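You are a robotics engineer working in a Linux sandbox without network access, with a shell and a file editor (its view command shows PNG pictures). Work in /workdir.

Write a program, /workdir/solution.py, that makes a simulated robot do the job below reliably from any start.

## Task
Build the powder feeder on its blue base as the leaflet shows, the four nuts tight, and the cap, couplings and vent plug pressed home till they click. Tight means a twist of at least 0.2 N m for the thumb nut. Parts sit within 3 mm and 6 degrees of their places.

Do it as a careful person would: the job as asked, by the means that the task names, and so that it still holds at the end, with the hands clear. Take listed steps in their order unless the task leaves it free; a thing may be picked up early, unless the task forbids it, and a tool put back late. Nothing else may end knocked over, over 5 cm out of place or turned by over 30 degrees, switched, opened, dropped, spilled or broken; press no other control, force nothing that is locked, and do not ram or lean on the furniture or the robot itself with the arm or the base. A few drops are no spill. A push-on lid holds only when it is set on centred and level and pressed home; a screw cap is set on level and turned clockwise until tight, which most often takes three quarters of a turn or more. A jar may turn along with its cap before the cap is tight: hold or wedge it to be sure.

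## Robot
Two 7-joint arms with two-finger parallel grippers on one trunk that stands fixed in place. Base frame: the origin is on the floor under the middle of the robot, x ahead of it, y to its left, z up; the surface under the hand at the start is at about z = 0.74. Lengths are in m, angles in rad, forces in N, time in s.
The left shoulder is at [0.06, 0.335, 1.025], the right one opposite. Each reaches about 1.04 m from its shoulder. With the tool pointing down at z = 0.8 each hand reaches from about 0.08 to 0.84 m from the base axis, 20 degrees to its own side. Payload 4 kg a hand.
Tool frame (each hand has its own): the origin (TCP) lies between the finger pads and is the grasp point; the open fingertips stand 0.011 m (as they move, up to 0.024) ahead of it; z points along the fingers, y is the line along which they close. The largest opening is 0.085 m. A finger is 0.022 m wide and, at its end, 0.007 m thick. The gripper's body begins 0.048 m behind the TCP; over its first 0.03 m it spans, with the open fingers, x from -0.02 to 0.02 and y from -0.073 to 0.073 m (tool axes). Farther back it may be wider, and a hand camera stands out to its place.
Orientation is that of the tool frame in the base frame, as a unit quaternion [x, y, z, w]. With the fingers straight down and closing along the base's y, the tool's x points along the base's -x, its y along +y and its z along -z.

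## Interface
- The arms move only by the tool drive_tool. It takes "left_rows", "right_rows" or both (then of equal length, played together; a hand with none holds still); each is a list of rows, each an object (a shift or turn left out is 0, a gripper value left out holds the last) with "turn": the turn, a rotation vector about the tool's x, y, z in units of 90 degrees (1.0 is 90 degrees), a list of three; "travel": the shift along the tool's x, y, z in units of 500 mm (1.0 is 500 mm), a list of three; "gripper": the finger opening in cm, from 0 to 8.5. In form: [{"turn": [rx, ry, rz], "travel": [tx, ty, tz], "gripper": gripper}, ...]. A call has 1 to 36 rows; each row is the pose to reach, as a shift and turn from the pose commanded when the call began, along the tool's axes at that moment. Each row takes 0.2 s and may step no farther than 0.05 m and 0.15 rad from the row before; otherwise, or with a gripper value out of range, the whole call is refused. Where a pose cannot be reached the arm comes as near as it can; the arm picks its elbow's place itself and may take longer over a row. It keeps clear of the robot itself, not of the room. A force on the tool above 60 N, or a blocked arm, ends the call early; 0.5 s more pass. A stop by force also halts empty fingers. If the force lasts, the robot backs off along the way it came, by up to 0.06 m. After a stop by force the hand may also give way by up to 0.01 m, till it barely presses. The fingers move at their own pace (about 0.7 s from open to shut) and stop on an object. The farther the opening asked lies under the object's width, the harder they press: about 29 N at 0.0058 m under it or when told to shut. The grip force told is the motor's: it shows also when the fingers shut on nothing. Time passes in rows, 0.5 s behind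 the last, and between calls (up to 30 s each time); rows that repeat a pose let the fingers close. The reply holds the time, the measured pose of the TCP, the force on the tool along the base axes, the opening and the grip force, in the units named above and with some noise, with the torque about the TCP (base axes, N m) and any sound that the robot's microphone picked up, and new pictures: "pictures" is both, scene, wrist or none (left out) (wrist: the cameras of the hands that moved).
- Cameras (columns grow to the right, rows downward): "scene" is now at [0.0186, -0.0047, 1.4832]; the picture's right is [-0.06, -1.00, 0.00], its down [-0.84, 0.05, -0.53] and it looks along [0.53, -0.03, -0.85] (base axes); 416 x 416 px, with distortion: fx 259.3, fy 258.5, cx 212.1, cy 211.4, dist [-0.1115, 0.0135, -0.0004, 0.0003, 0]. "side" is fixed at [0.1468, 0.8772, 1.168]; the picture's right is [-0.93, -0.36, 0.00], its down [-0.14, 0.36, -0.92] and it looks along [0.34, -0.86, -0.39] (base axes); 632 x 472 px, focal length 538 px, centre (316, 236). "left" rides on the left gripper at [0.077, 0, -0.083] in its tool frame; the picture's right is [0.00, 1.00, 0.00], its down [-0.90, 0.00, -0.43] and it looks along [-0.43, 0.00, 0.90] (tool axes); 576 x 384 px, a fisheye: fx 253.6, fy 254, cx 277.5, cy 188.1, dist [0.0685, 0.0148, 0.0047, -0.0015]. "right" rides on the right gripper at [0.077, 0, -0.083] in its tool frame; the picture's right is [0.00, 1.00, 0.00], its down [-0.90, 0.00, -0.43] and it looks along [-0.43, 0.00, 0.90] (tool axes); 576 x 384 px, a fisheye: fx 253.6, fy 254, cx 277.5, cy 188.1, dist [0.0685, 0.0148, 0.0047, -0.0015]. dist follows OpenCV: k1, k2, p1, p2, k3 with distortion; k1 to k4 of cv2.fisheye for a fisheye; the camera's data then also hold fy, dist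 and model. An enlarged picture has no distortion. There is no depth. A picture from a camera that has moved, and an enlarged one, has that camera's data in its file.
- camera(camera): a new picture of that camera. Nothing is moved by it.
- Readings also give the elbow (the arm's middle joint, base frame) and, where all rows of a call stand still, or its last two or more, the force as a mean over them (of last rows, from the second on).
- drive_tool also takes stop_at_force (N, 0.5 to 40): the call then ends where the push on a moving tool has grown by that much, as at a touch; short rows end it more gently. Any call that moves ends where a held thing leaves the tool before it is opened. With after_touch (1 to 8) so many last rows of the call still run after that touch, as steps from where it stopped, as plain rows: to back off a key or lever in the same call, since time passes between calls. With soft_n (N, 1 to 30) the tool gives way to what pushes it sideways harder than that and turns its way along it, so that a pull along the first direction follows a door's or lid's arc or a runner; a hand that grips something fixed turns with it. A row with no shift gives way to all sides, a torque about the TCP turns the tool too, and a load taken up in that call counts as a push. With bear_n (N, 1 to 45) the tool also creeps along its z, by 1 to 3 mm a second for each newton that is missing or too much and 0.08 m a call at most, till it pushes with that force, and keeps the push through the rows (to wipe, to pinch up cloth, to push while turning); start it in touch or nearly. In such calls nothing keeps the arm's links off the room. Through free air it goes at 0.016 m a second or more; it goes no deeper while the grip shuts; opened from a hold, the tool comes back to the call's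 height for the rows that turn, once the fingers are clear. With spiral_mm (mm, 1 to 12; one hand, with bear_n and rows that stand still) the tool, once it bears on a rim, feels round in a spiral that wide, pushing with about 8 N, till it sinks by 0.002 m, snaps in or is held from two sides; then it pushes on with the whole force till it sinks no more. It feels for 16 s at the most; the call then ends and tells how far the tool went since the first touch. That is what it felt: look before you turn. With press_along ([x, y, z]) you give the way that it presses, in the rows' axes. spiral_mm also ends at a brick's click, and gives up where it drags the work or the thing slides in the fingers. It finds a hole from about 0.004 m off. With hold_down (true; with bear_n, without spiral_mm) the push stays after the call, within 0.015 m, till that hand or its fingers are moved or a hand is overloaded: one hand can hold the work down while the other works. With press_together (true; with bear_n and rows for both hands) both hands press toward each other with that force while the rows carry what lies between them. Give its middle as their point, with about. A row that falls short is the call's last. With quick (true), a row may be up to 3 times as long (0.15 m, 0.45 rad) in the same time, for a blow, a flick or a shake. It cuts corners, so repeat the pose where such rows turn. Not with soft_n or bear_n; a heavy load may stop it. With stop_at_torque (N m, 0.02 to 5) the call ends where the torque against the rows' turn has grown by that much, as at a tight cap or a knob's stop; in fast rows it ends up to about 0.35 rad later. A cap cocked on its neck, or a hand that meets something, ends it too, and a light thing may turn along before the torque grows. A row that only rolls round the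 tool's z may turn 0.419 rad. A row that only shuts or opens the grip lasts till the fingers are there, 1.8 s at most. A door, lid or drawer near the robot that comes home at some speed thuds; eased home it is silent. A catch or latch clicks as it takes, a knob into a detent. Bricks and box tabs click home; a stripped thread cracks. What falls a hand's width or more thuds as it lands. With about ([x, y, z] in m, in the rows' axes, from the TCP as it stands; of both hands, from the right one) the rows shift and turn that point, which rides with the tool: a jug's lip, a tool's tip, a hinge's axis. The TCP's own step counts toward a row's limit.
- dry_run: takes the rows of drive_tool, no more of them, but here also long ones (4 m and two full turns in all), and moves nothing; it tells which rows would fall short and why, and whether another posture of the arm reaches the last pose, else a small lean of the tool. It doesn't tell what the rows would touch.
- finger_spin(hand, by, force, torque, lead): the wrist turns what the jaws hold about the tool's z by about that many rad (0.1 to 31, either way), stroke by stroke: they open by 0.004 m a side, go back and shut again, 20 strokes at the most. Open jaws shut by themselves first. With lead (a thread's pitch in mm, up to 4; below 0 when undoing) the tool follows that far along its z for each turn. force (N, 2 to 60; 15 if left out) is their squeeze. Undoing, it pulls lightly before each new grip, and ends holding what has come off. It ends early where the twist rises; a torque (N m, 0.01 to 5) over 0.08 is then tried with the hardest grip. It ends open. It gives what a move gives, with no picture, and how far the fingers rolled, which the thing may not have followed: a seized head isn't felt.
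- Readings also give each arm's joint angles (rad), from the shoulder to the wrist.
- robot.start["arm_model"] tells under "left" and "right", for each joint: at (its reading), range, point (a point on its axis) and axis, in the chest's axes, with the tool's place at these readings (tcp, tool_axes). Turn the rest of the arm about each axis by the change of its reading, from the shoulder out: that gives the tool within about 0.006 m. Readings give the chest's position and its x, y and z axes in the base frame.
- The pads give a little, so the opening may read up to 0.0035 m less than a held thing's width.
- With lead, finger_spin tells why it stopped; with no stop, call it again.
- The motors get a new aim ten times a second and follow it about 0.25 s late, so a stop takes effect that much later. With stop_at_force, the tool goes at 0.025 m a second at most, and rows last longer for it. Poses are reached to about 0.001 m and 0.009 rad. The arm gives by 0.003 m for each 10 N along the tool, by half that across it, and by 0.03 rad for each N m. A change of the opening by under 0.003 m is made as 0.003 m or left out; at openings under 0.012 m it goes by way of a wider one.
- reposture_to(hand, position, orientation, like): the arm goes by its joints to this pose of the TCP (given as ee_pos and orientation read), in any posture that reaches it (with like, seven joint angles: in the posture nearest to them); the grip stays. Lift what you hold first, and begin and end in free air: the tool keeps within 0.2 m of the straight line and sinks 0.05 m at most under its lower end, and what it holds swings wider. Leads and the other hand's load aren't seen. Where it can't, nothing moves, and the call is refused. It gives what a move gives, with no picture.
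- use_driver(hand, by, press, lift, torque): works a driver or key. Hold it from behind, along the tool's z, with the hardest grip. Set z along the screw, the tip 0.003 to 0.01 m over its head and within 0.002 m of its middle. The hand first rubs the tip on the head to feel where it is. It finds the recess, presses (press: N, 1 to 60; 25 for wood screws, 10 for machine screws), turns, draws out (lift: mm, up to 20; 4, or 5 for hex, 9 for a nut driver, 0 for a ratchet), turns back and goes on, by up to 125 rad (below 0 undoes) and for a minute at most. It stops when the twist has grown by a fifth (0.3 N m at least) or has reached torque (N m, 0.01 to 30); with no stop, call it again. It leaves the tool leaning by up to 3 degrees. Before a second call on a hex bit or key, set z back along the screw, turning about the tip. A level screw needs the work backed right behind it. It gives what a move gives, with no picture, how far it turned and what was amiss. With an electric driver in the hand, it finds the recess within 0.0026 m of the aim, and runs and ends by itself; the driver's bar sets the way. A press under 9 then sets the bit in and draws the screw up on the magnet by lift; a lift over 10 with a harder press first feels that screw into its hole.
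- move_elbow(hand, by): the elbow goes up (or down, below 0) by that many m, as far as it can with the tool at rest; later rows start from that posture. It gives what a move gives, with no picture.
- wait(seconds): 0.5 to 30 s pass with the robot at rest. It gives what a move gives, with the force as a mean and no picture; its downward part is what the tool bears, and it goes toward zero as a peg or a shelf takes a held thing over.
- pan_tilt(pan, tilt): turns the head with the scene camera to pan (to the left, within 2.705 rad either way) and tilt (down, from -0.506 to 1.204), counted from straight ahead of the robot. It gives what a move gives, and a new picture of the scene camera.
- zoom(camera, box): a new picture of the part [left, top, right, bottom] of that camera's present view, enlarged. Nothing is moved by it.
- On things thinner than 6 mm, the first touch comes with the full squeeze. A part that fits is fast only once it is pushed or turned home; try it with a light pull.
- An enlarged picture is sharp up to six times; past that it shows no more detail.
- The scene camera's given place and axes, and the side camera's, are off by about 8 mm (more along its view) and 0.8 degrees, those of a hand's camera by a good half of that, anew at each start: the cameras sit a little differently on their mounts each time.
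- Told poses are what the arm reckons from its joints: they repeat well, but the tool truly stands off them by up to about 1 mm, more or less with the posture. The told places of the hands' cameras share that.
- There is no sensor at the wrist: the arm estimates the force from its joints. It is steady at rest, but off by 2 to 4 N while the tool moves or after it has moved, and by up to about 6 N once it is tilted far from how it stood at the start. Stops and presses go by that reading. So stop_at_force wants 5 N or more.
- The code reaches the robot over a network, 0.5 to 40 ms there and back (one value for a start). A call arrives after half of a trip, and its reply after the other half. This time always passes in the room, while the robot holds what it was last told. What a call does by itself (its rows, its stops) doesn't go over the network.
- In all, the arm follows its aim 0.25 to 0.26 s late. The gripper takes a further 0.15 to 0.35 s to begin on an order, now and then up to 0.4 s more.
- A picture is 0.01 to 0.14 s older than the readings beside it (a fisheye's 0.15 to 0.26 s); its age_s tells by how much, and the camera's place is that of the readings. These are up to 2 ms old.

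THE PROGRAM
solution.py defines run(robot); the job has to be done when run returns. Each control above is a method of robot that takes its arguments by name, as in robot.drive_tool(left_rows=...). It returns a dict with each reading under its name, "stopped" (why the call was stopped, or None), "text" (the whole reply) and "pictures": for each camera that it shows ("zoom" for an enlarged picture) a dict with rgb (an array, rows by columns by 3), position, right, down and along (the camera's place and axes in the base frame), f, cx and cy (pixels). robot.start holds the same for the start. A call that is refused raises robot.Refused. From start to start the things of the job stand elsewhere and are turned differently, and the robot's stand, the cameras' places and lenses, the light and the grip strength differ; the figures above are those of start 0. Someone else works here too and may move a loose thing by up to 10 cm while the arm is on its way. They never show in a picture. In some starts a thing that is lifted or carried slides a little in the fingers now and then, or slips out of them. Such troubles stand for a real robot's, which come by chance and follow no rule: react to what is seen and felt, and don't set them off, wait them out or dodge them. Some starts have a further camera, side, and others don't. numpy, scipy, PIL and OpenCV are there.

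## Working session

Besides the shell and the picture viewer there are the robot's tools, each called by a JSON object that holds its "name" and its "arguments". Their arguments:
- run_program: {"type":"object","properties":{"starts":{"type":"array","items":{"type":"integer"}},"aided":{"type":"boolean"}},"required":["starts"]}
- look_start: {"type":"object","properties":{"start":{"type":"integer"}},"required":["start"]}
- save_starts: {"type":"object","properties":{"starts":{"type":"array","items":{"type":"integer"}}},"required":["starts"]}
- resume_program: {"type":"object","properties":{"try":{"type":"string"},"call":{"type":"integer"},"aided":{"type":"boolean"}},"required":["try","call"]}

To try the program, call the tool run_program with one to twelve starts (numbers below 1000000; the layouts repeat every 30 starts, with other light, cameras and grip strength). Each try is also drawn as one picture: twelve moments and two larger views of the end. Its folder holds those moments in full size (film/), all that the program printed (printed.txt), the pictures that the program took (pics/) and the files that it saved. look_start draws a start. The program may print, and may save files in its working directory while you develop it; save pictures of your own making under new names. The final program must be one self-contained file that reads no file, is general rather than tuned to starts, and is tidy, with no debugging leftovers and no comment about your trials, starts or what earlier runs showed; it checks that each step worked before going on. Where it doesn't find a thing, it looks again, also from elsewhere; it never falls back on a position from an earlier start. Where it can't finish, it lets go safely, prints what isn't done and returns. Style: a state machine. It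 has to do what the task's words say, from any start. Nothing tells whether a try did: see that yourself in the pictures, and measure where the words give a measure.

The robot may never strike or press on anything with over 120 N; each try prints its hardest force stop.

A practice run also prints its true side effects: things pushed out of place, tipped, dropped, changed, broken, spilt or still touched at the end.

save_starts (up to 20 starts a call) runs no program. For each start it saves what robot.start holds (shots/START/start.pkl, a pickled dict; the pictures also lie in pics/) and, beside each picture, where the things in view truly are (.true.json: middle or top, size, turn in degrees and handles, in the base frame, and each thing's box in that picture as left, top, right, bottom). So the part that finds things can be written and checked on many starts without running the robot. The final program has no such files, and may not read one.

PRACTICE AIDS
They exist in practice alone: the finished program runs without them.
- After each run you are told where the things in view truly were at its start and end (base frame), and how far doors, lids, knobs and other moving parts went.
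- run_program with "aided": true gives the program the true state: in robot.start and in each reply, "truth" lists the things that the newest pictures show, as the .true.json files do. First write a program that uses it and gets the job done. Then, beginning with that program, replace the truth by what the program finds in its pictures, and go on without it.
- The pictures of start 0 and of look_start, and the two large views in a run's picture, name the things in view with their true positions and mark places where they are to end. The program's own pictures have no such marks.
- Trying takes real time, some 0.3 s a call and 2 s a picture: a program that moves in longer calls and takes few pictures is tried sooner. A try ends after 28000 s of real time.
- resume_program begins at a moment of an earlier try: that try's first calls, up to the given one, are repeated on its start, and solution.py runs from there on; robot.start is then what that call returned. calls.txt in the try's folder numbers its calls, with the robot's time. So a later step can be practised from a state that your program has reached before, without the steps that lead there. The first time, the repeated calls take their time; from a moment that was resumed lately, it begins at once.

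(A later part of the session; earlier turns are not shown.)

```bash
cd /workdir && sed -n 1,420p src/60_job.py
```

```text
# ---------------------------------------------------------------------------
# The job
# ---------------------------------------------------------------------------


@dataclass(frozen=True)
class Step:
    """A part, what takes it, its place there, how far it sinks in, and how it is finished.

    A step that only gets its part ready ends when one more hop would put the part in its place.
    """

    part: str
    receiver: str
    spot: tuple
    entry: float
    finish: Finish = Finish.SET
    only_ready: bool = False


INLET = (0, 30, 13)


def nut_step(corner, finish=Finish.SCREW):
    return Step("nut", "cover", (*CORNERS[corner], 10), 15, finish)


# The first nut is only run down, since alone it would lever the cover up; further rounds tighten all four.
# The vent plug is stood up while the feeder is still low, since that brings the forearm down near it.
STEPS = (
    Step("glide ring", "base", (0, 0, 35), 38),
    Step("disc", "base", (0, 0, 45), 28),
    Step("cap", "base", (0, 0, 64.4), 8.6, Finish.CLICK),
    Step("chamber ring", "base", (0, 0, 30), 22),
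    Step("cover", "base", (0, 0, 82), 25),
    nut_step(0, Finish.RUN_DOWN),
    *[nut_step(corner) for corner in (1, 2, 3, 0, 2, 3, 1, 0, 2, 3)],
    Step("black shoe", "cover", (36, -4, -31), 41),
    Step("white shoe", "cover", (-36, -4, -31), 41),
    Step("yellow coupling", "cover", (17, -44, 1), 9, Finish.CLICK),
    Step("green coupling", "cover", (-17, -44, 1), 9, Finish.CLICK),
    Step("vent plug", "cover", (0, 30, 128), 9, Finish.CLICK, only_ready=True),
    Step("funnel", "cover", INLET, 19),
    Step("stirrer", "funnel", (0, 0, 6.4), 49.6),
    Step("sight tube", "funnel", (0, 0, 46), 33.4),
    Step("sieve", "sight tube", (0, 0, 46), 10),
    Step("lid", "sieve", (0, 0, 12), 8),
    Step("vent plug", "lid", (0, 0, 11), 9, Finish.CLICK),
)

SURVEY_SPOTS = ((408, -430), (408, -140), (790, -140), (790, -430), (408, 470), (408, 160), (790, 160), (790, 470))
MORE_SPOTS = tuple(itertools.product((330, 600, 830), (-570, -285, 10, 315, 620)))
SEEN, FEWEST_POINTS, PEEK = 0.36, 100, 42.0
SEAT_TOLERANCE, LEAN_TOLERANCE, CENTRED = 2.2, 4 * DEG, 0.8
PITCH, THREAD_START, NUT_GAP, NUT_TORQUE = 1.25, 7.2, 0.9, 0.35
SETBACKS_PER_STEP, ROUNDS_PER_STEP = 12, 40

# What a fit raises when its pictures show nothing of the thing; such a fit counts as a setback.
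FIT_ERRORS = (ValueError, IndexError, cv2.error)


def feeder_before(kind, base):
    """The shapes that will stand on the base when the turn of a kind of part comes."""
    poses, shapes = {"base": base.pose}, []
    for step in itertools.takewhile(lambda step: step.part != kind.name, STEPS):
        if not step.only_ready:
            poses[step.part] = poses[step.receiver] @ frame(step.spot)
            shapes.append((KINDS[step.part].model, poses[step.part]))
    return shapes


class State(enum.Enum):
    SURVEY = enum.auto()
    CHOOSE = enum.auto()
    LOOK_AHEAD = enum.auto()
    MAKE_ROOM = enum.auto()
    SEARCH = enum.auto()
    INSPECT = enum.auto()
    PICK = enum.auto()
    ALIGN = enum.auto()
    INSERT = enum.auto()
    PRESS = enum.auto()
    CENTRE = enum.auto()
    SCREW = enum.auto()
    RELEASE = enum.auto()
    VERIFY = enum.auto()
    RECOVER = enum.auto()
    PUT_AWAY = enum.auto()
    FINISH = enum.auto()
    DONE = enum.auto()


class Job:
    """The state machine. Each state is a method that returns the next state."""

    def __init__(self, robot):
        self.robot, self.world = robot, World()
        self.arms = [Arm(robot, side) for side in ("left", "right")]
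        self.steps = list(STEPS)
        self.arm = self.hop = None
        self.views, self.shunned, self.unchecked = [], [], list(self.world.things)
        self.setbacks = self.rounds = self.searches = self.misses = 0
        self.surveyed = self.home = self.regrip = self.fell_on_seat = False
        self.troubles = (Setback, robot.Refused, *FIT_ERRORS)

    def run(self):
        state = State.SURVEY
        while state is not State.DONE:
            try:
                state = getattr(self, state.name.lower())()
            except self.troubles as trouble:
                print(f"Setback in {state.name.lower()}: {trouble}")
                self.setbacks += 1
                state = State.RECOVER if self.setbacks < SETBACKS_PER_STEP + 3 else State.FINISH

    # States

    def survey(self):
        """Calibrates the hand cameras and finds everything on the table."""
        seen = []
        for arm in self.arms:
            arm.reposture(arm.parked)
        for spot in SURVEY_SPOTS:
            views = self.visit(spot)
            if views:
                seen.append((self.arm, views))
                if self.arm.mount_support < 0.85:
                    self.arm.calibrate()
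        for arm in self.arms:
            own = [view for other, views in seen if other is arm for view in views]
            if not own:
                raise Setback(f"the {arm.side} hand saw nothing")
            arm.wood = wood_tint(own)
            for view in own:
                view.wood = arm.wood
                view.set_mount(arm.mount)
        stations = [Station(views) for _, views in seen]
        self.world.extent, self.world.leaflet = table_extent(stations), find_leaflet(stations)
        self.world.find_missing(stations, PLAUSIBLE)
        self.surveyed, self.setbacks = True, 0
        return State.CHOOSE

    def choose(self):
        """Plans the next hop of the first step that is not done."""
        if not self.steps:
            return State.FINISH
        step, world = self.steps[0], self.world
        kind = KINDS[step.part]
        seat = Seat(world.named(step.receiver), frame(step.spot), step.entry, step.finish)
        loose = [thing for thing in world.things if thing.kind is kind and thing.loose]
        self.home, self.rounds = False, self.rounds + 1
        if self.rounds > ROUNDS_PER_STEP:
            raise Setback(f"the {kind.name} gets no nearer to its seat")
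        if seat.receiver.lost:
            return State.SEARCH
        if self.holding():
            planner, hop = self.planner(self.hop.thing), Hop(math.inf)
            if self.hop.thing.kind is kind and not (self.regrip or step.only_ready):
                hop = planner.way(self.hop.thing.pose, seat, 2, in_hand=self.hop)
            return self.adopt(hop if hop.arm else planner.aside(self.hop), State.ALIGN)
        if world.missing() and not self.searches:
            return State.SEARCH
        if self.unchecked:
            return State.LOOK_AHEAD
        if fitted := world.fitted_at(kind, seat.pose):
            return self.adopt(self.planner(fitted).hop(seat.pose, seat), State.ALIGN)
        if not loose:
            return State.SEARCH
        hop = self.first_hop(loose, seat)
        if not hop.arm:
            return State.MAKE_ROOM
        if step.only_ready and hop.seat.finish is step.finish:
            return self.next_step()
        return self.adopt(hop, State.INSPECT)

    def look_ahead(self):
        """Moves those parts into the open that the growing feeder would hem in."""
        while self.unchecked and self.setbacks < 5:
            thing = self.unchecked[0]
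            if thing.loose and np.linalg.norm(thing.middle - self.world.base.middle) < FEEDER_YARD:
                now = self.planner(thing).aside()
                if self.planner(thing, feeder_before(thing.kind, self.world.base)).aside().cost > now.cost + HOP_COST:
                    return self.adopt(now, State.INSPECT)
            self.unchecked.pop(0)
        self.unchecked, self.setbacks, self.rounds = [], 0, 0
        return State.CHOOSE

    def make_room(self):
        """Measures anew a part that has no grip, and then clears away what hems it in."""
        part = next(thing for thing in self.world.things if thing.loose and thing.kind.name == self.steps[0].part)
        for thing in [part, *self.world.neighbours(part)]:
            if thing is not part and (hop := self.planner(thing).aside()).arm:
                return self.adopt(hop, State.INSPECT)
            if not thing.examined:
                self.examine(thing)
                return State.CHOOSE
        self.world.doubt(part)
        raise Setback(f"there is no grip for the {part.kind.name}")

    def search(self):
        """Looks for what is missing: first where it was last seen, then from ever farther places."""
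        world = self.world
        hints = [thing.middle[:2] for thing in world.missing() if thing.pose is not None]
        others = sorted(MORE_SPOTS + SURVEY_SPOTS,
                        key=lambda spot: np.linalg.norm(spot - hints[0]) if hints else 0)
        least = PLAUSIBLE if self.searches else LIKELY
        self.searches += 1
        for spot in hints + others:
            if views := self.visit(spot):
                station = Station(views)
                world.review(station)
                world.find_missing([station], least, thorough=True)
            if not world.missing():
                self.searches = 0
                return State.CHOOSE
        if self.searches > 2:
            self.setbacks = SETBACKS_PER_STEP
        raise Setback("not found: " + ", ".join(thing.kind.name for thing in world.missing()))

    def inspect(self):
        """Takes a close look at the part that is to be picked."""
        hop = self.hop
        self.measure(hop.thing, hop.take, self.grip_point(), min(hop.hold.width + 14, WIDEST))
        return State.PICK if apart(hop.thing.pose, hop.hold.start) < 35 else State.CHOOSE

    def pick(self):
        """Grips the part from above; the wall of a lying ring, from its open end."""
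        hop, arm, thing = self.hop, self.arm, self.hop.thing
        model, width = thing.kind.model, hop.hold.width
        opening = self.planner(thing).opening_for(hop.take, width)
        lead_in = frame(25 * thing.pose[:3, 2] * (model is CHAMBER_RING and not thing.upright))
        depth = max(thing.heights[1] - apply(lead_in @ hop.take, gripper(width).corners)[:, 2].min(), 0)
        over = raised(lead_in, depth + HOVER)
        self.travel(arm, over @ hop.take, opening)
        if not self.confirm(thing, self.grip_point()):
            self.shunned.append((arm, hop.take))
            if self.setbacks % 3 == 2:
                self.world.doubt(thing)
            raise Setback(f"the {thing.kind.name} is not seen where it was")
        if self.stands_on_other_end(thing):
            return State.CHOOSE
        if arm.miss(over @ hop.take) > 4:
            arm.move(over @ hop.take)
        if self.sink(lead_in @ hop.take, (depth + 3, 0)) > 2.5 or place(lead_in).any() and not arm.creep(hop.take):
            self.shunned.append((arm, hop.take))
            raise Setback(f"the fingers met something at the {thing.kind.name}")
        arm.set_opening(0)
        views = arm.look(thing.middle, model.radius + 6)
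        held = inverse(views[0].tool) @ thing.pose
        held[1, 3] = hop.hold.held[1, 3]
        others = self.world.shapes(thing)
        pose = polish(model, views[0].tool @ held, views, (1, 1, 0, 0, 0, thing.yaw_play), others)
        if not max(width - 4.5, 1) < arm.opening < width + 2.5:
            self.shunned.append((arm, hop.take))
            arm.set_opening(opening)
            raise Setback(f"the fingers did not close on the {thing.kind.name}")
        thing.held, self.regrip = True, hop.hold.rough
        self.note_load(inverse(views[0].tool) @ pose)
        arm.move(raised(arm.pose, 35), step=12)
        self.check_load()
        return State.ALIGN

    def align(self):
        """Measures the part in the hand and, from two sides, the receiver; ends over the seat.

        Where the part hides the receiver, the hand draws back to look past it.
        """
        arm, seat = self.arm, self.hop.seat
        opening = None if arm.load else min(self.hop.hold.width + 10, WIDEST)
        if seat.receiver:
            self.go(arm, self.planner().viewpoint(arm, self.hover(), seat.mouth, opening or arm.opening,
                                                  seat.receiver), opening)
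            self.views = self.look_at(seat.receiver, seat.mouth)
            yaws = np.arange(-3, 3.1, 1) * DEG if seat.receiver.kind.turns else [0]
            pose = self.fit(seat.receiver, self.views, lattice(6, 0.75), yaws)
            if support(seat.receiver.kind.model, pose, self.views, self.world.shapes(seat.receiver)) < SEEN:
                self.shunned.append((arm, arm.pose))
                self.miss_receiver(seat.receiver)
                raise Setback(f"the {seat.receiver.kind.name} is not where it was")
            self.world.found(seat.receiver, pose)
        (self.travel if seat.receiver else self.go)(arm, self.hover(), opening)
        if arm.load and self.measure_load() > 5:
            return State.CHOOSE
        if seat.receiver and not self.confirm(seat.receiver, seat.mouth):
            self.travel(arm, frame(-PEEK * unit(arm.pose[:3, 0] * [1, 1, 0])) @ raised(self.hover(), 5))
            if not self.confirm(seat.receiver, seat.mouth):
                self.shunned.append((arm, self.hop.put))
                raise Setback(f"the {seat.receiver.kind.name} is not seen well")
            self.travel(arm, self.hover())
        if arm.load:
            return State.INSERT
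        return State.PRESS if seat.finish is Finish.CLICK else State.SCREW

    def insert(self):
        """Lowers the part into its seat, feeling for the hole if it does not go in."""
        arm, seat = self.arm, self.hop.seat
        enough = {Finish.PARK: 3.0, Finish.SET: 3.6, Finish.CLICK: seat.entry - 1.3}.get(seat.finish, THREAD_START + 2)
        end = {Finish.PARK: -1.5, Finish.SET: -1.0, Finish.CLICK: 0.0}.get(seat.finish, THREAD_START - 1)
        arm.clicked = False
        left = self.sink(self.hop.put, (seat.entry + 7, seat.entry + 4, seat.entry + 1.5, end))
        if left > enough:
            self.measure_load()
            left = self.sink(self.hop.put, (end,))
        if enough < left < seat.entry + 2 and seat.receiver:
            arm.press(12, spiral_mm=3)
            self.check_load()
            left = arm.pose[2, 3] - self.hop.put[2, 3]
        if left > (enough if seat.receiver else HOVER):
            self.shunned.append((arm, self.hop.put))
            self.regrip |= self.setbacks % 3 == 2
            raise Setback(f"the {self.hop.thing.kind.name} stays {left:.0f} mm above its seat")
        if seat.finish in (Finish.SCREW, Finish.RUN_DOWN):
            self.let_go(raised(seat.pose, THREAD_START))
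            self.hop.thing.thread_left = THREAD_START
            return State.SCREW
        return State.PRESS if seat.finish is Finish.CLICK else State.RELEASE

    def press(self):
        """Presses the part home: in the grip, or with the shut fingertips if that did not do."""
        arm, thing = self.arm, self.hop.thing
        if not arm.load:
            arm.set_opening(0)
            tip = apply(arm.pose, (np.clip(-40 * arm.pose[2, 0], -8, 8), 0, fingertip(0)))
            top = apply(thing.pose, Z * thing.kind.model.high[2])
            self.sink(frame(top - tip) @ arm.pose, (HOVER, 0))
        for force in (22, 32) if arm.load else (28, 40):
            if not arm.clicked:
                arm.press(force)
                self.check_load()
        self.home = arm.clicked or not arm.load
        return State.CENTRE if arm.load and self.hop.seat.receiver.kind.model is LID else State.RELEASE

    def centre(self):
        """Draws the lid back over the cover's inlet, since a press drags the loose hopper to one side."""
        arm, cover, lid = self.arm, self.world.cover, self.hop.seat.receiver
        for last in (False, False, False, True):
            views = arm.look(cover.middle, COVER.radius + 10), arm.look(lid.middle, LID.radius + 10)
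            cover_pose, lid_pose = map(self.locate, (cover, lid), views)
            if cover_pose is None or lid_pose is None:
                break
            self.world.found(lid, lid_pose)
            off = (place(lid_pose) - apply(cover_pose, INLET)) * [1, 1, 0]
            if last or np.linalg.norm(off) < CENTRED:
                break
            arm.creep(frame(-off * min(1, 3 / np.linalg.norm(off))) @ arm.pose)
            self.check_load()
        return State.RELEASE

    def screw(self):
        """Turns a nut down its stud, and on till it is tight unless it is only to be run down.

        The count of turns tells how far the nut has to go, as long as the pictures bear it out.
        """
        arm, nut, run_down = self.arm, self.hop.thing, self.hop.seat.finish is Finish.RUN_DOWN
        tight = False
        for _ in range(9):
            height = self.measure_nut()
            if abs(height - nut.thread_left) > 2.3:
                nut.thread_left = height
            if nut.thread_left < (NUT_GAP + 0.2 if run_down and not tight else SEAT_TOLERANCE if tight else -math.inf):
                return State.RELEASE
            tip = Z * (3.5 + fingertip(2 * NUT.high[0]))
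            self.sink(frame(place(nut.pose) + tip, straightened(arm.pose)[:3, :3]), (0,))
            if tight:
                rolled = -abs(arm.spin(-4, lead=-PITCH, force=30, torque=NUT_TORQUE + 0.2))
                arm.set_opening(40)
            else:
                wanted = (nut.thread_left - NUT_GAP) / PITCH * 2 * math.pi if run_down else 20
                rolled = arm.spin(min(wanted, 20), lead=PITCH, force=15, torque=NUT_TORQUE)
            nut.thread_left = max(nut.thread_left - rolled / (2 * math.pi) * PITCH, 0.0)
            nut.fitted, tight = True, not tight and "torque asked" in (arm.stopped or "")
        raise Setback("a nut does not come tight")

    def release(self):
        arm, thing, finish = self.arm, self.hop.thing, self.hop.seat.finish
        if arm.load:
            self.let_go(self.hop.seat.pose)
        depth = thing.heights[1] - apply(arm.pose, gripper(arm.opening).corners)[:, 2].min()
        arm.move(raised(arm.pose, max(depth, 0) + HOVER + 4), step=12)
        if finish in (Finish.SCREW, Finish.RUN_DOWN):
            return self.next_step()
        return State.CHOOSE if finish is Finish.PARK else State.VERIFY

    def verify(self):
        """Checks that the part sits in its place, from a second place if need be."""
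        arm, thing, seat = self.arm, self.hop.thing, self.hop.seat
        model, others = thing.kind.model, self.world.shapes(thing)
        views, grid = [], Z * np.arange(-1.8, seat.entry + 2, 0.6)[:, None]
        for second in (False, True):
            if second:
                self.travel(arm, self.planner().viewpoint(arm, arm.pose, thing.middle, arm.opening, thing))
                grid = (grid[:, None] + lattice(4.5, 0.9)).reshape(-1, 3)
            views += arm.look(thing.middle, model.radius + 8)
            pose = refit(model, seat.pose, views, grid, (0.4, 0.4, 1, 0.02, 0.02, thing.yaw_play), others)
            seen, height = support(model, pose, views, others) > SEEN, pose[2, 3] - seat.pose[2, 3]
            seated = seen and abs(height) < SEAT_TOLERANCE and angle_between(pose[:3, 2], Z) < LEAN_TOLERANCE
            if seated:
                break
        thing.pose, thing.lost = seat.pose if seated else pose, not seen
        thing.fitted = seated or seen and seat.finish is Finish.CLICK and height < seat.entry - 1.3
        if not seated:
            raise Setback(f"the {thing.kind.name} does not sit in its place")
        if not self.home and seat.finish is Finish.CLICK:
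            raise Setback(f"the {thing.kind.name} has not clicked")
        return self.next_step()

    def recover(self):
        """Lifts the hand clear, then tries again or gives up."""
        if self.arm:
            at_seat = self.hop and self.hop.arm is self.arm and self.near_seat()
            depth = self.hover()[2, 3] - self.arm.pose[2, 3] if at_seat else 0
            self.arm.move(raised(self.arm.pose, max(depth, 30)), step=12)
            self.check_load()
        if self.fell_on_seat:
            self.fell_on_seat, self.home = False, self.arm.clicked
            return State.VERIFY
        if self.setbacks >= SETBACKS_PER_STEP:
            return State.PUT_AWAY if self.holding() else State.FINISH
```

```bash
cd /workdir && sed -n 421,900p src/60_job.py
```

```text
        return State.CHOOSE if self.surveyed else State.SURVEY

    def put_away(self):
        """Sets down what the hand holds."""
        self.adopt(self.planner(self.hop.thing).aside(self.hop), None)
        self.go(self.arm, self.hover())
        self.sink(self.hop.put, (-1.5,))
        self.release()
        return State.FINISH

    def finish(self):
        for arm in self.arms:
            try:
                if arm.load:
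                    self.arm = arm
                    self.sink(raised(arm.pose, TABLE_Z - arm.pose[2, 3]), (0,))
                    self.let_go(arm.pose @ arm.load[1])
                self.travel(arm, arm.parked)
            except self.troubles as trouble:
                print(f"The {arm.side} hand stays where it is: {trouble}")
        undone = dict.fromkeys(step.part for step in self.steps)
        print("Not done: " + ", ".join(undone) if undone else "The feeder is built.")
        return State.DONE

    # Planning

    def planner(self, thing=None, foreseen=()):
        return Planner(self.world, self.arms, self.shunned, thing, foreseen)

    def first_hop(self, things, seat):
        """The first hop toward a seat; it clears away whatever lies on the part."""
        best = Hop(math.inf)
        for hops in (1, 2, 3):
            for thing in things if best.cost > (hops - 1) * (HOP_COST + 1.5) else ():
                extra = HOP_COST * bool(self.world.burden(thing))
                hop = self.planner(thing).way(thing.pose, seat, hops, best.cost - extra)
                best = cheapest([best, replace(hop, cost=hop.cost + extra)])
        burden = best.arm and self.world.burden(best.thing)
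        return self.planner(burden).aside() if burden else best

    def adopt(self, hop, state):
        if not hop.arm:
            self.shunned = []
            raise Setback("there is no grip for the part")
        self.hop, self.arm = hop, hop.arm
        if state is State.INSPECT:
            hop.thing.pose = hop.hold.start
        return state

    def next_step(self):
        self.steps.pop(0)
        self.setbacks, self.rounds, self.misses, self.shunned = 0, 0, 0, []
        return State.CHOOSE

    def miss_receiver(self, receiver):
        """At first the whole feeder is looked for. If that does not help, the receiver has come off it."""
        self.misses += 1
        if self.misses < 3 or not receiver.fitted or receiver is self.world.feeder:
            return self.world.lose(receiver)
        self.steps = list(itertools.dropwhile(lambda step: step.part != receiver.kind.name, STEPS))
        for thing in (self.world.named(step.part) for step in self.steps):
            thing.lost, thing.fitted = thing.lost or thing.fitted, False
        self.misses = 0

    def holding(self):
        return any(arm.load for arm in self.arms)

    def hover(self):
        return raised(self.hop.put, self.hop.seat.entry + HOVER)

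    def near_seat(self):
        return np.linalg.norm((place(self.hop.arm.pose) - place(self.hop.put))[:2]) < 15

    def grip_point(self):
        return apply(self.hop.take, Z * (fingertip(self.hop.hold.width) - BITE))

    # Moving

    def go(self, arm, goal, opening=None):
        """Takes one hand to a pose with its arm in the usual posture, and the other hand out of the way."""
        for other in self.arms:
            if other is not arm and other.miss(other.parked) > 20:
                self.travel(other, other.parked)
        self.travel(arm, goal, opening)
        if arm.twisted:
            self.untwist(arm, goal)
            self.travel(arm, goal)

    def travel(self, arm, goal, opening=None):
        goal = arm.within_reach(goal)
        for attempt in range(3):
            if attempt == 2 or attempt and arm.twisted:
                self.untwist(arm, goal)
            self.follow_route(arm, goal, opening)
            if arm.miss(goal) < 4:
                return
        self.shunned.append((arm, goal))
        raise Setback(f"the {arm.side} arm does not reach its goal")

    def follow_route(self, arm, goal, opening=None):
        route = self.planner().route(arm, goal, max(opening or 0, arm.opening))
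        if not route:
            self.shunned.append((arm, goal))
            raise Setback("there is no free way for the hand")
        arm.drive(route, opening)
        self.check_load()
        if arm.stopped:
            raise Setback(f"the {arm.side} arm was stopped: {arm.stopped}")

    def untwist(self, arm, goal):
        """Rises clear of everything and swings to the usual posture over a goal."""
        start, end = self.planner().aloft(arm, (arm.pose, goal))
        self.follow_route(arm, start)
        if arm.pose[2, 3] > start[2, 3] - 15:
            arm.reposture(end)
            self.check_load()

    def sink(self, goal, heights):
        """Lowers the hand gently through heights above a pose; gives how far above it the hand ends."""
        for height in heights:
            if not self.arm.creep(raised(goal, height)):
                break
        self.check_load()
        return self.arm.pose[2, 3] - goal[2, 3]

    def note_load(self, held):
        """Records the pose of the part in the hand."""
        self.hop = replace(self.hop, hold=replace(self.hop.hold, held=held))
        self.hop.arm.load = self.hop.thing.kind.model, held

    def check_load(self):
        """Notices a part that has slipped out, and opens the fingers before they shut on something else."""
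        hop = self.hop
        if not self.holding() or hop.arm.opening > max(hop.hold.width - 5, 1):
            return
        arm, thing, over_seat = hop.arm, hop.thing, self.near_seat()
        thing.pose = arm.pose @ arm.load[1]
        thing.pose = hop.seat.pose if over_seat else raised(thing.pose, TABLE_Z - thing.heights[0])
        self.fell_on_seat = over_seat and hop.seat.finish in (Finish.SET, Finish.CLICK)
        thing.held, thing.lost, arm.load = False, not self.fell_on_seat, None
        arm.set_opening(hop.hold.width + 3)
        raise Setback(f"the {thing.kind.name} slipped out of the fingers")

    def let_go(self, pose):
        arm, thing = self.arm, self.hop.thing
        arm.set_opening(self.planner(thing).opening_for(arm.pose, self.hop.hold.width))
        thing.pose, thing.held, arm.load, self.regrip = pose, False, None, False

    # Measuring

    def visit(self, spot):
        """Four views that cover the table around a spot."""
        lookout = self.planner().lookout(spot)
        if lookout is None:
            return []
        self.arm, pose = lookout
        self.go(self.arm, pose, None if self.arm.load else WIDEST)
        return [view for dx, dy in itertools.product((-107, 107), (-100, 100))
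                for view in self.arm.look((spot[0] + dx, spot[1] + dy, TABLE_Z), 140)]

    def look_at(self, thing, point):
        """A view of a whole thing and, of a large one, a closer view around a point."""
        radius = thing.kind.model.radius
        return self.arm.look(thing.middle, radius + 10) + (self.arm.look(point, 34) if radius > 45 else [])

    def fit(self, thing, views, grid, yaws=(0,)):
        lean = 0.0 if thing.pose[2, 2] > 0.99999 else 0.04
        return refit(thing.kind.model, thing.pose, views, grid, (2, 2, 2, lean, lean, thing.yaw_play),
                     self.world.shapes(thing), [Z * yaw for yaw in yaws])

    def measure(self, thing, tool, point, opening):
        """Finds a loose thing's pose from close by, and from another side than from the tool's pose."""
        self.go(self.arm, self.planner().viewpoint(self.arm, tool, thing.middle, opening, thing), opening)
        self.views = self.look_at(thing, point)
        station, known = Station(self.views[:1]), self.world.shapes(thing)
        yaws = np.arange(-45, 46, 3) * DEG if thing.kind.turns or not thing.upright else [0]
        find = station.judge(thing.kind, self.fit(thing, self.views, lattice(6, 0.75), yaws), known)
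        if find.score < CERTAIN:
            higher = lattice((3, 3, 24), 1, (X, Y, thing.sight))
            higher = higher[higher[:, 2] > TABLE_Z - 2 - thing.heights[0]]
            other = best_find([station.follow(thing.kind, thing.middle, thing.heights[0], known),
                               station.settle(thing.kind, find.pose, known),
                               station.judge(thing.kind, self.fit(thing, self.views, higher, yaws), known)])
            find = other if other.score > find.score + 0.1 else find
        if find.score < PLAUSIBLE:
            self.shunned.append((self.arm, self.arm.pose))
            self.world.doubt(thing)
            raise Setback(f"the {thing.kind.name} is not where it was")
        self.world.found(thing, find.pose)
        thing.eye = station.eye

    def examine(self, thing):
        """Measures a loose thing from two sides, with whichever hand gets a view of it."""
        thing.examined, lookout = True, self.planner().lookout(thing.middle[:2])
        if lookout is None:
            raise Setback(f"the {thing.kind.name} is out of reach")
        self.arm, pose = lookout
        self.measure(thing, pose, thing.middle, WIDEST)
        for _ in range(2):
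            self.shunned.append((self.arm, self.arm.pose))
            self.travel(self.arm, self.planner().viewpoint(self.arm, self.arm.pose, thing.middle, WIDEST, thing))
            if self.confirm(thing, thing.middle):
                return self.world.rise_clear(thing)
        self.world.doubt(thing)
        raise Setback(f"the {thing.kind.name} is not seen where it was")

    def locate(self, thing, views):
        """The pose of a thing whose height is known; None if the views do not show it."""
        model, others = thing.kind.model, self.world.shapes(thing)
        yaws = np.arange(-4, 4.1, 1) * DEG if thing.kind.turns else [0]
        pose = refit(model, thing.pose, views, lattice(6, 0.75), (1, 1, 0, 0, 0, 0.6 * thing.yaw_play), others,
                     [Z * yaw for yaw in yaws])
        return pose if support(model, pose, views, others) >= SEEN else None

    def confirm(self, thing, point):
        """Takes a thing's pose from the earlier views and new ones; False if they do not agree."""
        model, others = thing.kind.model, self.world.shapes(thing)
        sight, views = unit(point - self.views[0].eye), self.look_at(thing, point)
        if sum(len(Outline(view, model, thing.pose, others)) for view in views) < FEWEST_POINTS:
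            return False
        axes = views[-1].pose[:3, :3]
        for reach in (4, 30):
            pose = self.fit(thing, self.views + views, lattice(reach, 0.6, [sight]))
            fit = support(model, pose, views, others)
            if fit < LIKELY:
                nudged = refit(model, pose, views, lattice(1.6, 0.4, axes.T[:2]), (1, 1, 0, 0, 0, 0), others, axes=axes)
                if (nudged_fit := support(model, nudged, views, others)) > fit + 0.1:
                    pose, fit = nudged, nudged_fit
            if fit > SEEN:
                self.world.found(thing, pose)
                self.views += views
                return True
        return False

    def stands_on_other_end(self, thing):
        """Turns the pose of a standing thing upside down if the views bear that out better."""
        model, others = thing.kind.model, self.world.shapes(thing)
        if 180 not in thing.kind.leans or abs(thing.pose[2, 2]) < 0.9:
            return False
        flipped = replace(thing, pose=thing.pose @ frame(model.middle) @ turn_y(math.pi) @ frame(-model.middle))
        pose = self.fit(flipped, self.views, lattice(7, 0.6, [thing.sight]))
        if evidence(model, pose, self.views, others) < 1.08 * evidence(model, thing.pose, self.views, others):
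            return False
        thing.pose = pose
        return True

    def measure_load(self):
        """Finds the part's pose in the hand; gives how far it has slid."""
        arm, kind, hold = self.arm, self.hop.thing.kind, self.hop.hold
        model, others = kind.model, self.world.shapes()
        views = arm.look(apply(arm.pose @ hold.held, model.middle), model.radius + 10, past_load=False)
        tool, spin = views[0].tool, 0.02 * bool(kind.turns)
        axes, pivot = tool[:3, :3], apply(tool, Z * (fingertip(hold.width) - BITE))
        pose = polish(model, tool @ hold.held, views, (0.3, 0.3, 0.1, 0.002, 0.02, spin), others, axes=axes)
        grid = lattice((8, 9), 0.8, (unit(np.cross(axes[:, 1], Z)), Z)) - 7 * Z
        angles = np.arange(-20, 20.1, min(100 / model.radius, 4))[:, None] * DEG
        for axis in (axes[:, 1], pose[:3, 2])[:1 + bool(kind.turns)]:
            slid = refit(model, pose, views, grid, (1, 0.3, 1, 0.002, 0.05, spin), others, angles * axis, axes, pivot)
            pose = slid if evidence(model, slid, views, others) > 1.2 * evidence(model, pose, views, others) else pose
        least = SEEN + (-0.06 if kind.paint == "clear" else 0.04)
        if self.hop.seat.finish is not Finish.PARK and support(model, pose, views, others) < least:
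            self.regrip = True
            raise Setback(f"the {kind.name} does not sit well in the hand")
        self.note_load(inverse(tool) @ pose)
        return apart(hold.held, self.hop.hold.held)

    def measure_nut(self):
        """How high the nut stands over the cover."""
        nut, cover, seat = self.hop.thing, self.world.cover, self.hop.seat
        views = self.look_at(cover, place(seat.pose) + 10 * Z)
        pose = self.locate(cover, views)
        if pose is None:
            raise Setback("the cover is not seen well")
        self.world.found(cover, pose)
        views, others = views[-1:], self.world.shapes(nut)
        pose = refit(NUT, seat.pose, views, Z * np.arange(-4, 17, 0.5)[:, None], (0.3, 0.3, 1, 0, 0, 0), others)
        if support(NUT, pose, views, others) < SEEN - 0.06:
            if not nut.fitted:
                self.world.lose(nut)
            raise Setback("the nut is not seen on its stud")
        height = pose[2, 3] - seat.pose[2, 3]
        nut.pose = raised(seat.pose, height)
        return height


def run(robot):
    Job(robot).run()
```

```bash
cd /workdir && cat src/50_planner.py
```

```text
# ---------------------------------------------------------------------------
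# Planning
# ---------------------------------------------------------------------------


class Setback(Exception):
    """A step did not go as it should."""


class Finish(enum.Enum):
    """What is done with a part once it is on its seat."""

    PARK = enum.auto()
    SET = enum.auto()
    CLICK = enum.auto()
    RUN_DOWN = enum.auto()
    SCREW = enum.auto()


STEEPEST = {Finish.PARK: 71 * DEG, Finish.SET: 56 * DEG, Finish.CLICK: 36 * DEG}
TILTS = np.array([0, 10, -10, 18, -18, 25, -25, 30, -30, 37, -37, 45, -45, 55, 65]) * DEG
BITE, SKIM, SOCKET_DROP = 8.0, 1.5, 4.0
NARROW, BERTH, AMPLE = 5.0, 14.0, 25.0
HOVER, TALLEST_PART, FEEDER_YARD = 14.0, 73.0, 200.0
HOP_COST = 2.6


@dataclass(frozen=True, eq=False)
class Seat:
    """A place for a part, on a receiver or else on the table.

    The part sinks into it by entry, rests on the spot as rest tells, and is let go drop above it.
    """

    receiver: Thing
    spot: np.ndarray
    entry: float
    finish: Finish
    rest: np.ndarray = field(default_factory=frame)
    drop: float = 0.0

    @property
    def pose(self):
        return (self.spot if self.receiver is None else self.receiver.pose @ self.spot) @ self.rest

    @property
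    def goal(self):
        return raised(self.pose, self.drop)

    @property
    def mouth(self):
        return place(self.goal) + self.entry * Z

    def spun(self, angle):
        return replace(self, spot=self.spot @ turn_z(angle))


@dataclass(frozen=True, eq=False)
class Hold:
    """A part at the pose start between the fingers; held is its pose in the tool's frame."""

    width: float
    start: np.ndarray
    held: np.ndarray
    cost: float = 0.0
    rough: bool = False


@dataclass(frozen=True, eq=False)
class Hop:
    """One arm's taking of a thing and putting it on a seat."""

    cost: float
    arm: Arm = None
    thing: Thing = None
    hold: Hold = None
    seat: Seat = None

    @property
    def take(self):
        return self.thing.pose @ inverse(self.hold.held)

    @property
    def put(self):
        return self.seat.goal @ inverse(self.hold.held)


def cheapest(hops):
    return min(hops, key=lambda hop: hop.cost, default=Hop(math.inf))


def grip_lines(kind, pose):
    """Each grip, the part's pose to go with it, its line's pose, and how far its two touches lie aside."""
    for grip in kind.grips:
        spin, point = turn_z(grip.spin), shift(0, grip.offset, grip.height)
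        yield (grip, pose, pose @ point @ spin, 0.0) if kind.turns else (grip, pose @ spin, pose @ spin @ point, 0.0)
    if abs(pose[2, 2]) > 0.7:
        return
    points = apply(pose, kind.model.corners)
    for yaw in np.arange(0, 180, 15) * DEG:
        local = apply(turn_z(-yaw), points)
        near, far = (local[side * local[:, 1] > (side * local[:, 1]).max() - 0.5].mean(0) for side in (-1, 1))
        width, aside = local[:, 1].max() - local[:, 1].min(), np.linalg.norm((far - near)[::2])
        for offset in (0, -4, 4, -8, 8) if width < WIDEST - 10 and aside < 0.4 * width else ():
            line = turn_z(yaw) @ frame((near + far) / 2 + offset * X)
            yield Grip(width, 0, 0, rough=True), pose, line, aside / 2 + abs(offset)


def holds(kind, pose, seat):
    """The ways to hold a part that keep the fingertips clear where it is and on the seat."""
    steepest = 0.15 if len(kind.grips) > 2 else 0.4
    twins = [pose @ turn_z(angle) for angle in np.linspace(0, 2 * math.pi, kind.turns or 24, endpoint=False)]
    pose = max(twins, key=lambda twin: round(twin[2, :3] @ seat.rest[2, :3], 2))
    for grip, start, line, aside in grip_lines(kind, pose):
        closing, up_there = line[:3, 1], start[:3, :3] @ seat.rest[2, :3]
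        if abs(closing[2]) > steepest or abs(closing @ up_there) > 0.15:
            continue
        if grip.rough and (seat.receiver or max(up_there[2], seat.rest[2, 2]) < 0.95):
            continue
        points, tip = apply(start, kind.model.corners), fingertip(grip.width)
        tips = list(itertools.product((-PAD_WIDTH / 2, PAD_WIDTH / 2), (-grip.width / 2, grip.width / 2), [tip]))
        floors = [(up, place(start) @ up + grip.floor - drop if start[:3, 2] @ up > 0.9 and grip.floor
                   else (points @ up).min() + SKIM) for up, drop in ((up_there, seat.drop), (Z, 0.0))]
        slanted = frame(place(line)) @ swing(closing * [1, 1, 0], closing)
        for side, tilt in itertools.product((-90 * DEG, 90 * DEG), TILTS):
            tool = slanted @ pointing_down(0, math.atan2(closing[1], closing[0]) + side, tilt) @ shift(z=BITE - tip)
            for up, floor in floors:
                tool = frame(up * max(floor - (apply(tool, tips) @ up).min(), 0)) @ tool
            x, _, z = apply(inverse(tool), place(line))
            bite = min(tip - z, PAD_WIDTH / 2 - abs(x) - aside)
            if bite > -1 and tool[:3, 2] @ up_there < 0:
                weak = (max(3 - bite, 0) / 2.5) ** 2 * (3 if seat.finish is Finish.CLICK else 1)
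                cost = weak + 0.5 * tilt ** 2 + 0.5 * tilt ** 4 + 20 * closing[2] ** 2 + 2 * grip.rough
                yield Hold(grip.width, start, inverse(tool) @ start, cost, grip.rough)


def gap_to(model, pose, points):
    """How near a shape comes to points, as far as it matters."""
    local = apply(inverse(pose), points)
    near = np.all((local > model.low - AMPLE) & (local < model.high + AMPLE), axis=1)
    return model.distance(local[near]).min(initial=AMPLE)


class Planner:
    """Plans grips and ways among the things on the table, but for the one at hand, and any foreseen shapes."""

    def __init__(self, world, arms, shunned, thing=None, foreseen=()):
        self.world, self.arms, self.shunned, self.thing = world, arms, shunned, thing
        self.shapes, self.costs = [*world.shapes(thing), *foreseen], {}
        self.cloud = np.vstack([np.zeros((0, 3)), *(apply(pose, points) for model, pose in self.shapes
                                                    for points in (model.skin[0], model.corners))])

    # Room

    def room_at_work(self, tool, opening):
        """The room around a hand whose fingertips skim what they work on."""
        hand = hand_model(round(opening))
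        corners = apply(tool, hand.corners)
        beside = self.cloud[self.cloud[:, 2] > corners[:, 2].min() - 0.5]
        return min(gap_to(hand, tool, beside), corners[hand.corners[:, 2] < -40, 2].min() - TABLE_Z - 2,
                   self.world.extent[1][0] - corners[:, 0].max())

    def tall_points(self):
        return KDTree(self.cloud[self.cloud[:, 2] > TABLE_Z + TALLEST_PART])

    def room_for_arm(self, arm, tool):
        distances, _ = self.tall_points.query(arm.sweep(tool), distance_upper_bound=ARM_RADIUS + AMPLE)
        return min(distances.min() - ARM_RADIUS, AMPLE)

    def room_on_way(self, arm, tool, opening, floor=TABLE_Z):
        """The room around an arm, its hand and its load."""
        room = self.room_for_arm(arm, tool)
        hand = swept_hand(*sorted((round(opening), round(arm.opening))))
        for model, pose in [(hand, np.eye(4)), *([arm.load] if arm.load else [])]:
            corners = apply(tool @ pose, model.corners)
            near = self.cloud[self.cloud[:, 2] > corners[:, 2].min() - AMPLE]
            room = min(room, gap_to(model, tool @ pose, near), corners[:, 2].min() - floor,
                       self.world.extent[1][0] - corners[:, 0].max() + AMPLE)
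        return room

    def opening_for(self, tool, width):
        """The opening that shares the room between the part and its neighbours."""
        return width + 2 * max((2, 3.5, 5, 7), key=lambda gap: min(gap, self.room_at_work(tool, width + 2 * gap)))

    def share_hidden(self, arm, tool, point, but=None):
        """How much of a point's surroundings is hidden from the camera by things that are not part of them."""
        shapes = [(model, pose) for model, pose in self.shapes
                  if (but is None or pose is not but.pose) and gap_to(model, pose, point[None]) > 6]
        return hidden(place(tool @ arm.mount), circle(point + 2 * Z, 12, 10, fewest=8)[0], shapes).mean()

    def dislike(self, arm, tool):
        """The cost of a pose at which the arm has failed before."""
        return sum(1.5 for other, pose in self.shunned if other is arm and apart(pose, tool) < 50)

    def hindrance(self, arm, tool, width, point, but=None):
        """The cost of working at a pose: for lack of room or sight, and for earlier failures."""
        key = (arm.side, round(width), *np.round(tool[:3, 3]), *np.round(20 * tool[:3, :3]).ravel())
        if key not in self.costs:
            room = min(self.room_at_work(tool, width + 4), 2 * (self.room_for_arm(arm, tool) - BERTH))
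            self.costs[key] = math.inf
            if room > 0.8:
                blind = self.share_hidden(arm, raised(tool, 25), point, but)
                self.costs[key] = (max(12 - room, 0) / 6) ** 2 + 2 * blind + 5 * blind ** 4 + self.dislike(arm, tool)
        return self.costs[key]

    def fouls(self, hold):
        """Whether the hand would touch the thing with more than its fingers' ends."""
        points = apply(hold.held, self.thing.kind.model.skin[0])
        points = points[points[:, 2] < fingertip(hold.width) - PAD_LENGTH]
        return hand_model(round(hold.width + 4)).distance(points).min(initial=0) < 0

    # Hops

    def hop(self, pose, seat, bound=math.inf, in_hand=None):
        """The cheapest hop of the thing from a pose, or from the hand, to a seat."""
        kind, best = self.thing.kind, Hop(bound)
        arms, options = ([in_hand.arm], [in_hand.hold]) if in_hand else (self.arms, list(holds(kind, pose, seat)))
        if not options:
            return Hop(math.inf)
        turns = kind.turns if seat.receiver and kind.turns else 24
        seats = [seat.spun(2 * math.pi * k / turns) for k in range(turns)]
        grasps = np.array([inverse(hold.held) for hold in options])
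        takes = np.array([hold.start for hold in options]) @ grasps
        puts = np.array([seat.goal for seat in seats]) @ grasps[:, None]
        tilt = np.arccos(np.clip(-puts[..., 2, 2], -1, 1))
        tilt_cost = np.where(tilt < STEEPEST.get(seat.finish, 6 * DEG) + 5 * DEG * bool(in_hand),
                             (0.8 if seat.finish is Finish.PARK else 2.5) * tilt ** 2, np.inf)
        costs = np.array([tilt_cost + arm.effort(puts) + 0.1 * (arm.miss(arm.parked) < 20) for arm in arms])
        if not in_hand:
            costs += np.array([arm.effort(takes) + [hold.cost for hold in options] for arm in arms])[..., None]
        middle = apply(pose, kind.model.middle)
        for a, h, s in zip(*np.unravel_index(np.argsort(costs, axis=None), costs.shape)):
            cost, width = costs[a, h, s], options[h].width
            if cost >= best.cost:
                break
            cost += 0 if in_hand else self.hindrance(arms[a], takes[h], width, middle)
            if cost < best.cost:
                cost += self.hindrance(arms[a], puts[h, s], width, seats[s].mouth, seat.receiver)
            if cost < best.cost and (in_hand or not self.fouls(options[h])):
                best = Hop(cost, arms[a], self.thing, options[h], seats[s])
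        return best if best.arm else Hop(math.inf)

    def free_spots(self):
        """Places well within the table with room for the thing, where both arms reach well."""
        from_edge = inland(GROUND, self.world.extent)
        free = from_edge > 0
        cells = np.round((self.cloud[:, :2] - GROUND[0, 0, :2]) / CELL).astype(int)
        free[tuple(np.clip(cells, 0, np.array(free.shape) - 1).T)] = False
        spare = CELL * ndimage.distance_transform_edt(free) - self.thing.kind.model.radius
        from_feeder = np.linalg.norm((GROUND - place(self.world.base.pose))[..., :2], axis=2)
        worth = (2 * np.minimum(spare, 55) + 2 * np.minimum(from_edge, 130) + np.minimum(from_feeder, FEEDER_YARD)
                 - np.linalg.norm((GROUND[..., :2] - (440, 0)) * (0.7, 0.5), axis=2))
        worth[(spare < 12) | (from_edge < 80)] = -np.inf
        spots = []
        while len(spots) < 7 and worth.max() > -np.inf:
            spots.append(GROUND[np.unravel_index(worth.argmax(), worth.shape)].astype(float))
            worth[np.linalg.norm(GROUND - spots[-1], axis=2) < 90] = -np.inf
        return spots

    def stopovers(self, pose):
        """Seats on which the thing can wait for a new grip; none on which it rests less well."""
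        kind, rack = self.thing.kind, self.world.rack
        taken = [thing.middle for thing in self.world.things if thing.loose and thing is not self.thing]
        seats = [Seat(rack, socket, RACK_TOP - socket[2, 3] - SOCKET_DROP, Finish.PARK, drop=SOCKET_DROP)
                 for socket, spot in zip(kind.sockets, self.world.sockets(kind))
                 if all(np.linalg.norm((middle - place(spot))[:2]) > 25 for middle in taken)]
        rests = [rest for rest in kind.rests[kind.tippy:] if rest[2, 2] > max(pose[2, 2], -0.5) - 0.4]
        return seats + [Seat(None, level(spot), 3.0, Finish.PARK, rest) for rest in rests for spot in self.free_spots]

    def way(self, pose, seat, hops, bound=math.inf, in_hand=None):
        """The first hop of the cheapest way to a seat, with the cost of the whole way."""
        best = self.hop(pose, seat, bound, in_hand)
        for stopover in self.stopovers(pose) if hops > 1 else ():
            left = min(best.cost, bound) - HOP_COST
            first = self.hop(pose, stopover, left, in_hand) if left > 0 else Hop(math.inf)
            if first.arm:
                rest = self.way(first.seat.pose, seat, hops - 1, left - first.cost)
                best = cheapest([best, replace(first, cost=first.cost + HOP_COST + rest.cost)])
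        return best

    def aside(self, in_hand=None):
        """The cheapest hop that takes the thing to any stopover; off the table, by choice into a socket."""
        best = Hop(math.inf)
        for stopover in self.stopovers(self.thing.pose):
            extra = 2 * HOP_COST * (self.thing.kind.tippy and not stopover.receiver and not in_hand)
            hop = self.hop(self.thing.pose, stopover, best.cost - extra, in_hand)
            best = cheapest([best, replace(hop, cost=hop.cost + extra)])
        return best

    # Ways through the air

    def lookout(self, spot):
        """The arm and pose for a wide look at a spot of the table; None if there is none."""
        options, stances = [], ((10 * DEG, -22, 0), (28 * DEG, 150, 0.3), (0, -130, 3))
        for arm, (tilt, ahead, extra), height in itertools.product(self.arms, stances, (405, 470)):
            axes = pointing_down((0, 0, 0), 0, tilt)
            pose = frame((spot[0] - ahead, spot[1], TABLE_Z + height) - apply(axes, place(TOLD_MOUNT))) @ axes
            cost = arm.effort(pose) + extra + height / 100 + bool(arm.load) + 0.3 * (arm.outward * spot[1] < 0)
            if cost < math.inf and not self.dislike(arm, pose) and self.room_on_way(arm, pose, WIDEST) > BERTH:
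                options.append((cost, arm, pose))
        return min(options, key=lambda option: option[0])[1:] if options else None

    def viewpoint(self, arm, tool, point, opening, but=None):
        """A pose from which the camera sees a point from another side than from the tool's pose.

        A load is kept well over the table.
        """
        sight, options = point - place(tool @ arm.mount), []
        for share, spin, distance in itertools.product((0, 0.5, 1), np.arange(-150, 181, 30) * DEG,
                                                       (165, 195, 230, 280, 340)):
            axes = frame(axes=(turn_z(spin) @ straightened(tool, share))[:3, :3])
            pose = frame(point - apply(axes, place(arm.mount) + distance * Z)) @ axes
            parallax = angle_between(axes[:3, 2], sight)
            options.append((0.4 * share + 0.6 * abs(spin) + distance / 120 + max(0.5 - parallax, 0) * 10, pose))
        poses = np.array([pose for _, pose in options])
        costs = np.array([cost for cost, _ in options]) + 0.5 * arm.effort(poses)
        costs += bool(arm.load) * np.maximum(1 - inland(poses[:, :3, 3], self.world.extent) / 180, 0)
        best, least = None, math.inf
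        for cost, pose in sorted(zip(costs, poses), key=lambda option: option[0]):
            if cost < least and self.room_on_way(arm, pose, opening) > BERTH + 2:
                cost += 3 * self.share_hidden(arm, pose, point, but) + self.dislike(arm, pose)
                if cost < least:
                    best, least = pose, cost
        if best is None:
            raise Setback("there is no place to look from")
        return best

    def route(self, arm, goal, opening):
        """The lowest free way to a pose, if there is one: up, across and down. It keeps ample room where it can."""
        start, goal = arm.pose, arm.within_reach(goal)
        rooms = [self.room_on_way(arm, end, opening) - 2.5 for end in (start, goal)]
        strain = max(1.0, arm.strain(np.array([start, goal])).max())
        roll = max(LAST_ROLL, arm.farthest_roll([start]) + 0.05)
        far = np.linalg.norm((place(goal) - place(start))[:2]) > 200
        ample, modest = (AMPLE, TABLE_Z + far * (TALLEST_PART - BERTH)), (BERTH - 3, TABLE_Z)
        margins = [(excess, *margin, BERTH) for excess in (0.12, 0.7) for margin in (ample, modest)]
        margins.append((0.7, *modest, NARROW))

        def free(first, poses, need, floor=TABLE_Z):
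            return all(self.room_on_way(arm, pose, opening, floor) >= need for pose in stepped(first, poses, 14))

        for (excess, berth, floor, shaft), height, share in itertools.product(
                margins, (0, 25, 55, 90, 130, 180, 240, 310), (0, 1)):
            z = height + min(start[2, 3], goal[2, 3])
            ends = [arm.within_reach(raised(end, max(z - end[2, 3], 0))) for end in (start, goal)]
            up, down = (self.leg(arm, a, b) for a, b in ((start, ends[0]), (ends[1], goal)))
            across = self.crossing(arm, ends[0], ends[1], share)
            path = up + up[-1:] + across + across[-1:] * bool(down) + down
            if (arm.strain(np.array(path)).max() < strain + excess and arm.farthest_roll(path) < roll
                    and free(ends[0], across, berth, floor) and free(start, up, min(shaft, rooms[0]))
                    and free(ends[1], down, min(shaft, rooms[1]))):
                return stepped(start, path, ROW_SHIFT + 8)
        return []

    def aloft(self, arm, ends):
        """Poses over two ends, high enough for a swing by the joints, and within the arm's range."""
        line = np.linspace(place(ends[0]), place(ends[1]), 5)
        near = (np.linalg.norm((self.cloud[:, None] - line)[..., :2], axis=2) < 280).any(1)
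        z = self.cloud[near, 2].max(initial=TABLE_Z + 110) + 85 + (arm.load[0].high[2] if arm.load else 0)
        found = []
        for end in ends:
            over, home = (raised(pose, max(z, end[2, 3]) - pose[2, 3]) for pose in (end, arm.parked))
            found.append(next((pose for pose in [over, *between(over, home)] if arm.strain(pose) < 0.97), home))
        return found

    @staticmethod
    def leg(arm, start, end):
        return [arm.within_reach(pose) for pose in between(start, end)] if apart(start, end) > 1 else []

    @staticmethod
    def crossing(arm, start, end, share):
        """A way that keeps the hand's roll within its range, with that share of the lean taken out."""
        a, b = straightened(start, share), straightened(end, share)
        paths = [between(start, a)[:-1] + between(a, b, extra_roll=extra)[:-1] + between(b, end)
                 for extra in (0, -2 * math.pi, 2 * math.pi)]
        return [arm.within_reach(pose) for pose in min(paths, key=arm.farthest_roll)]
```

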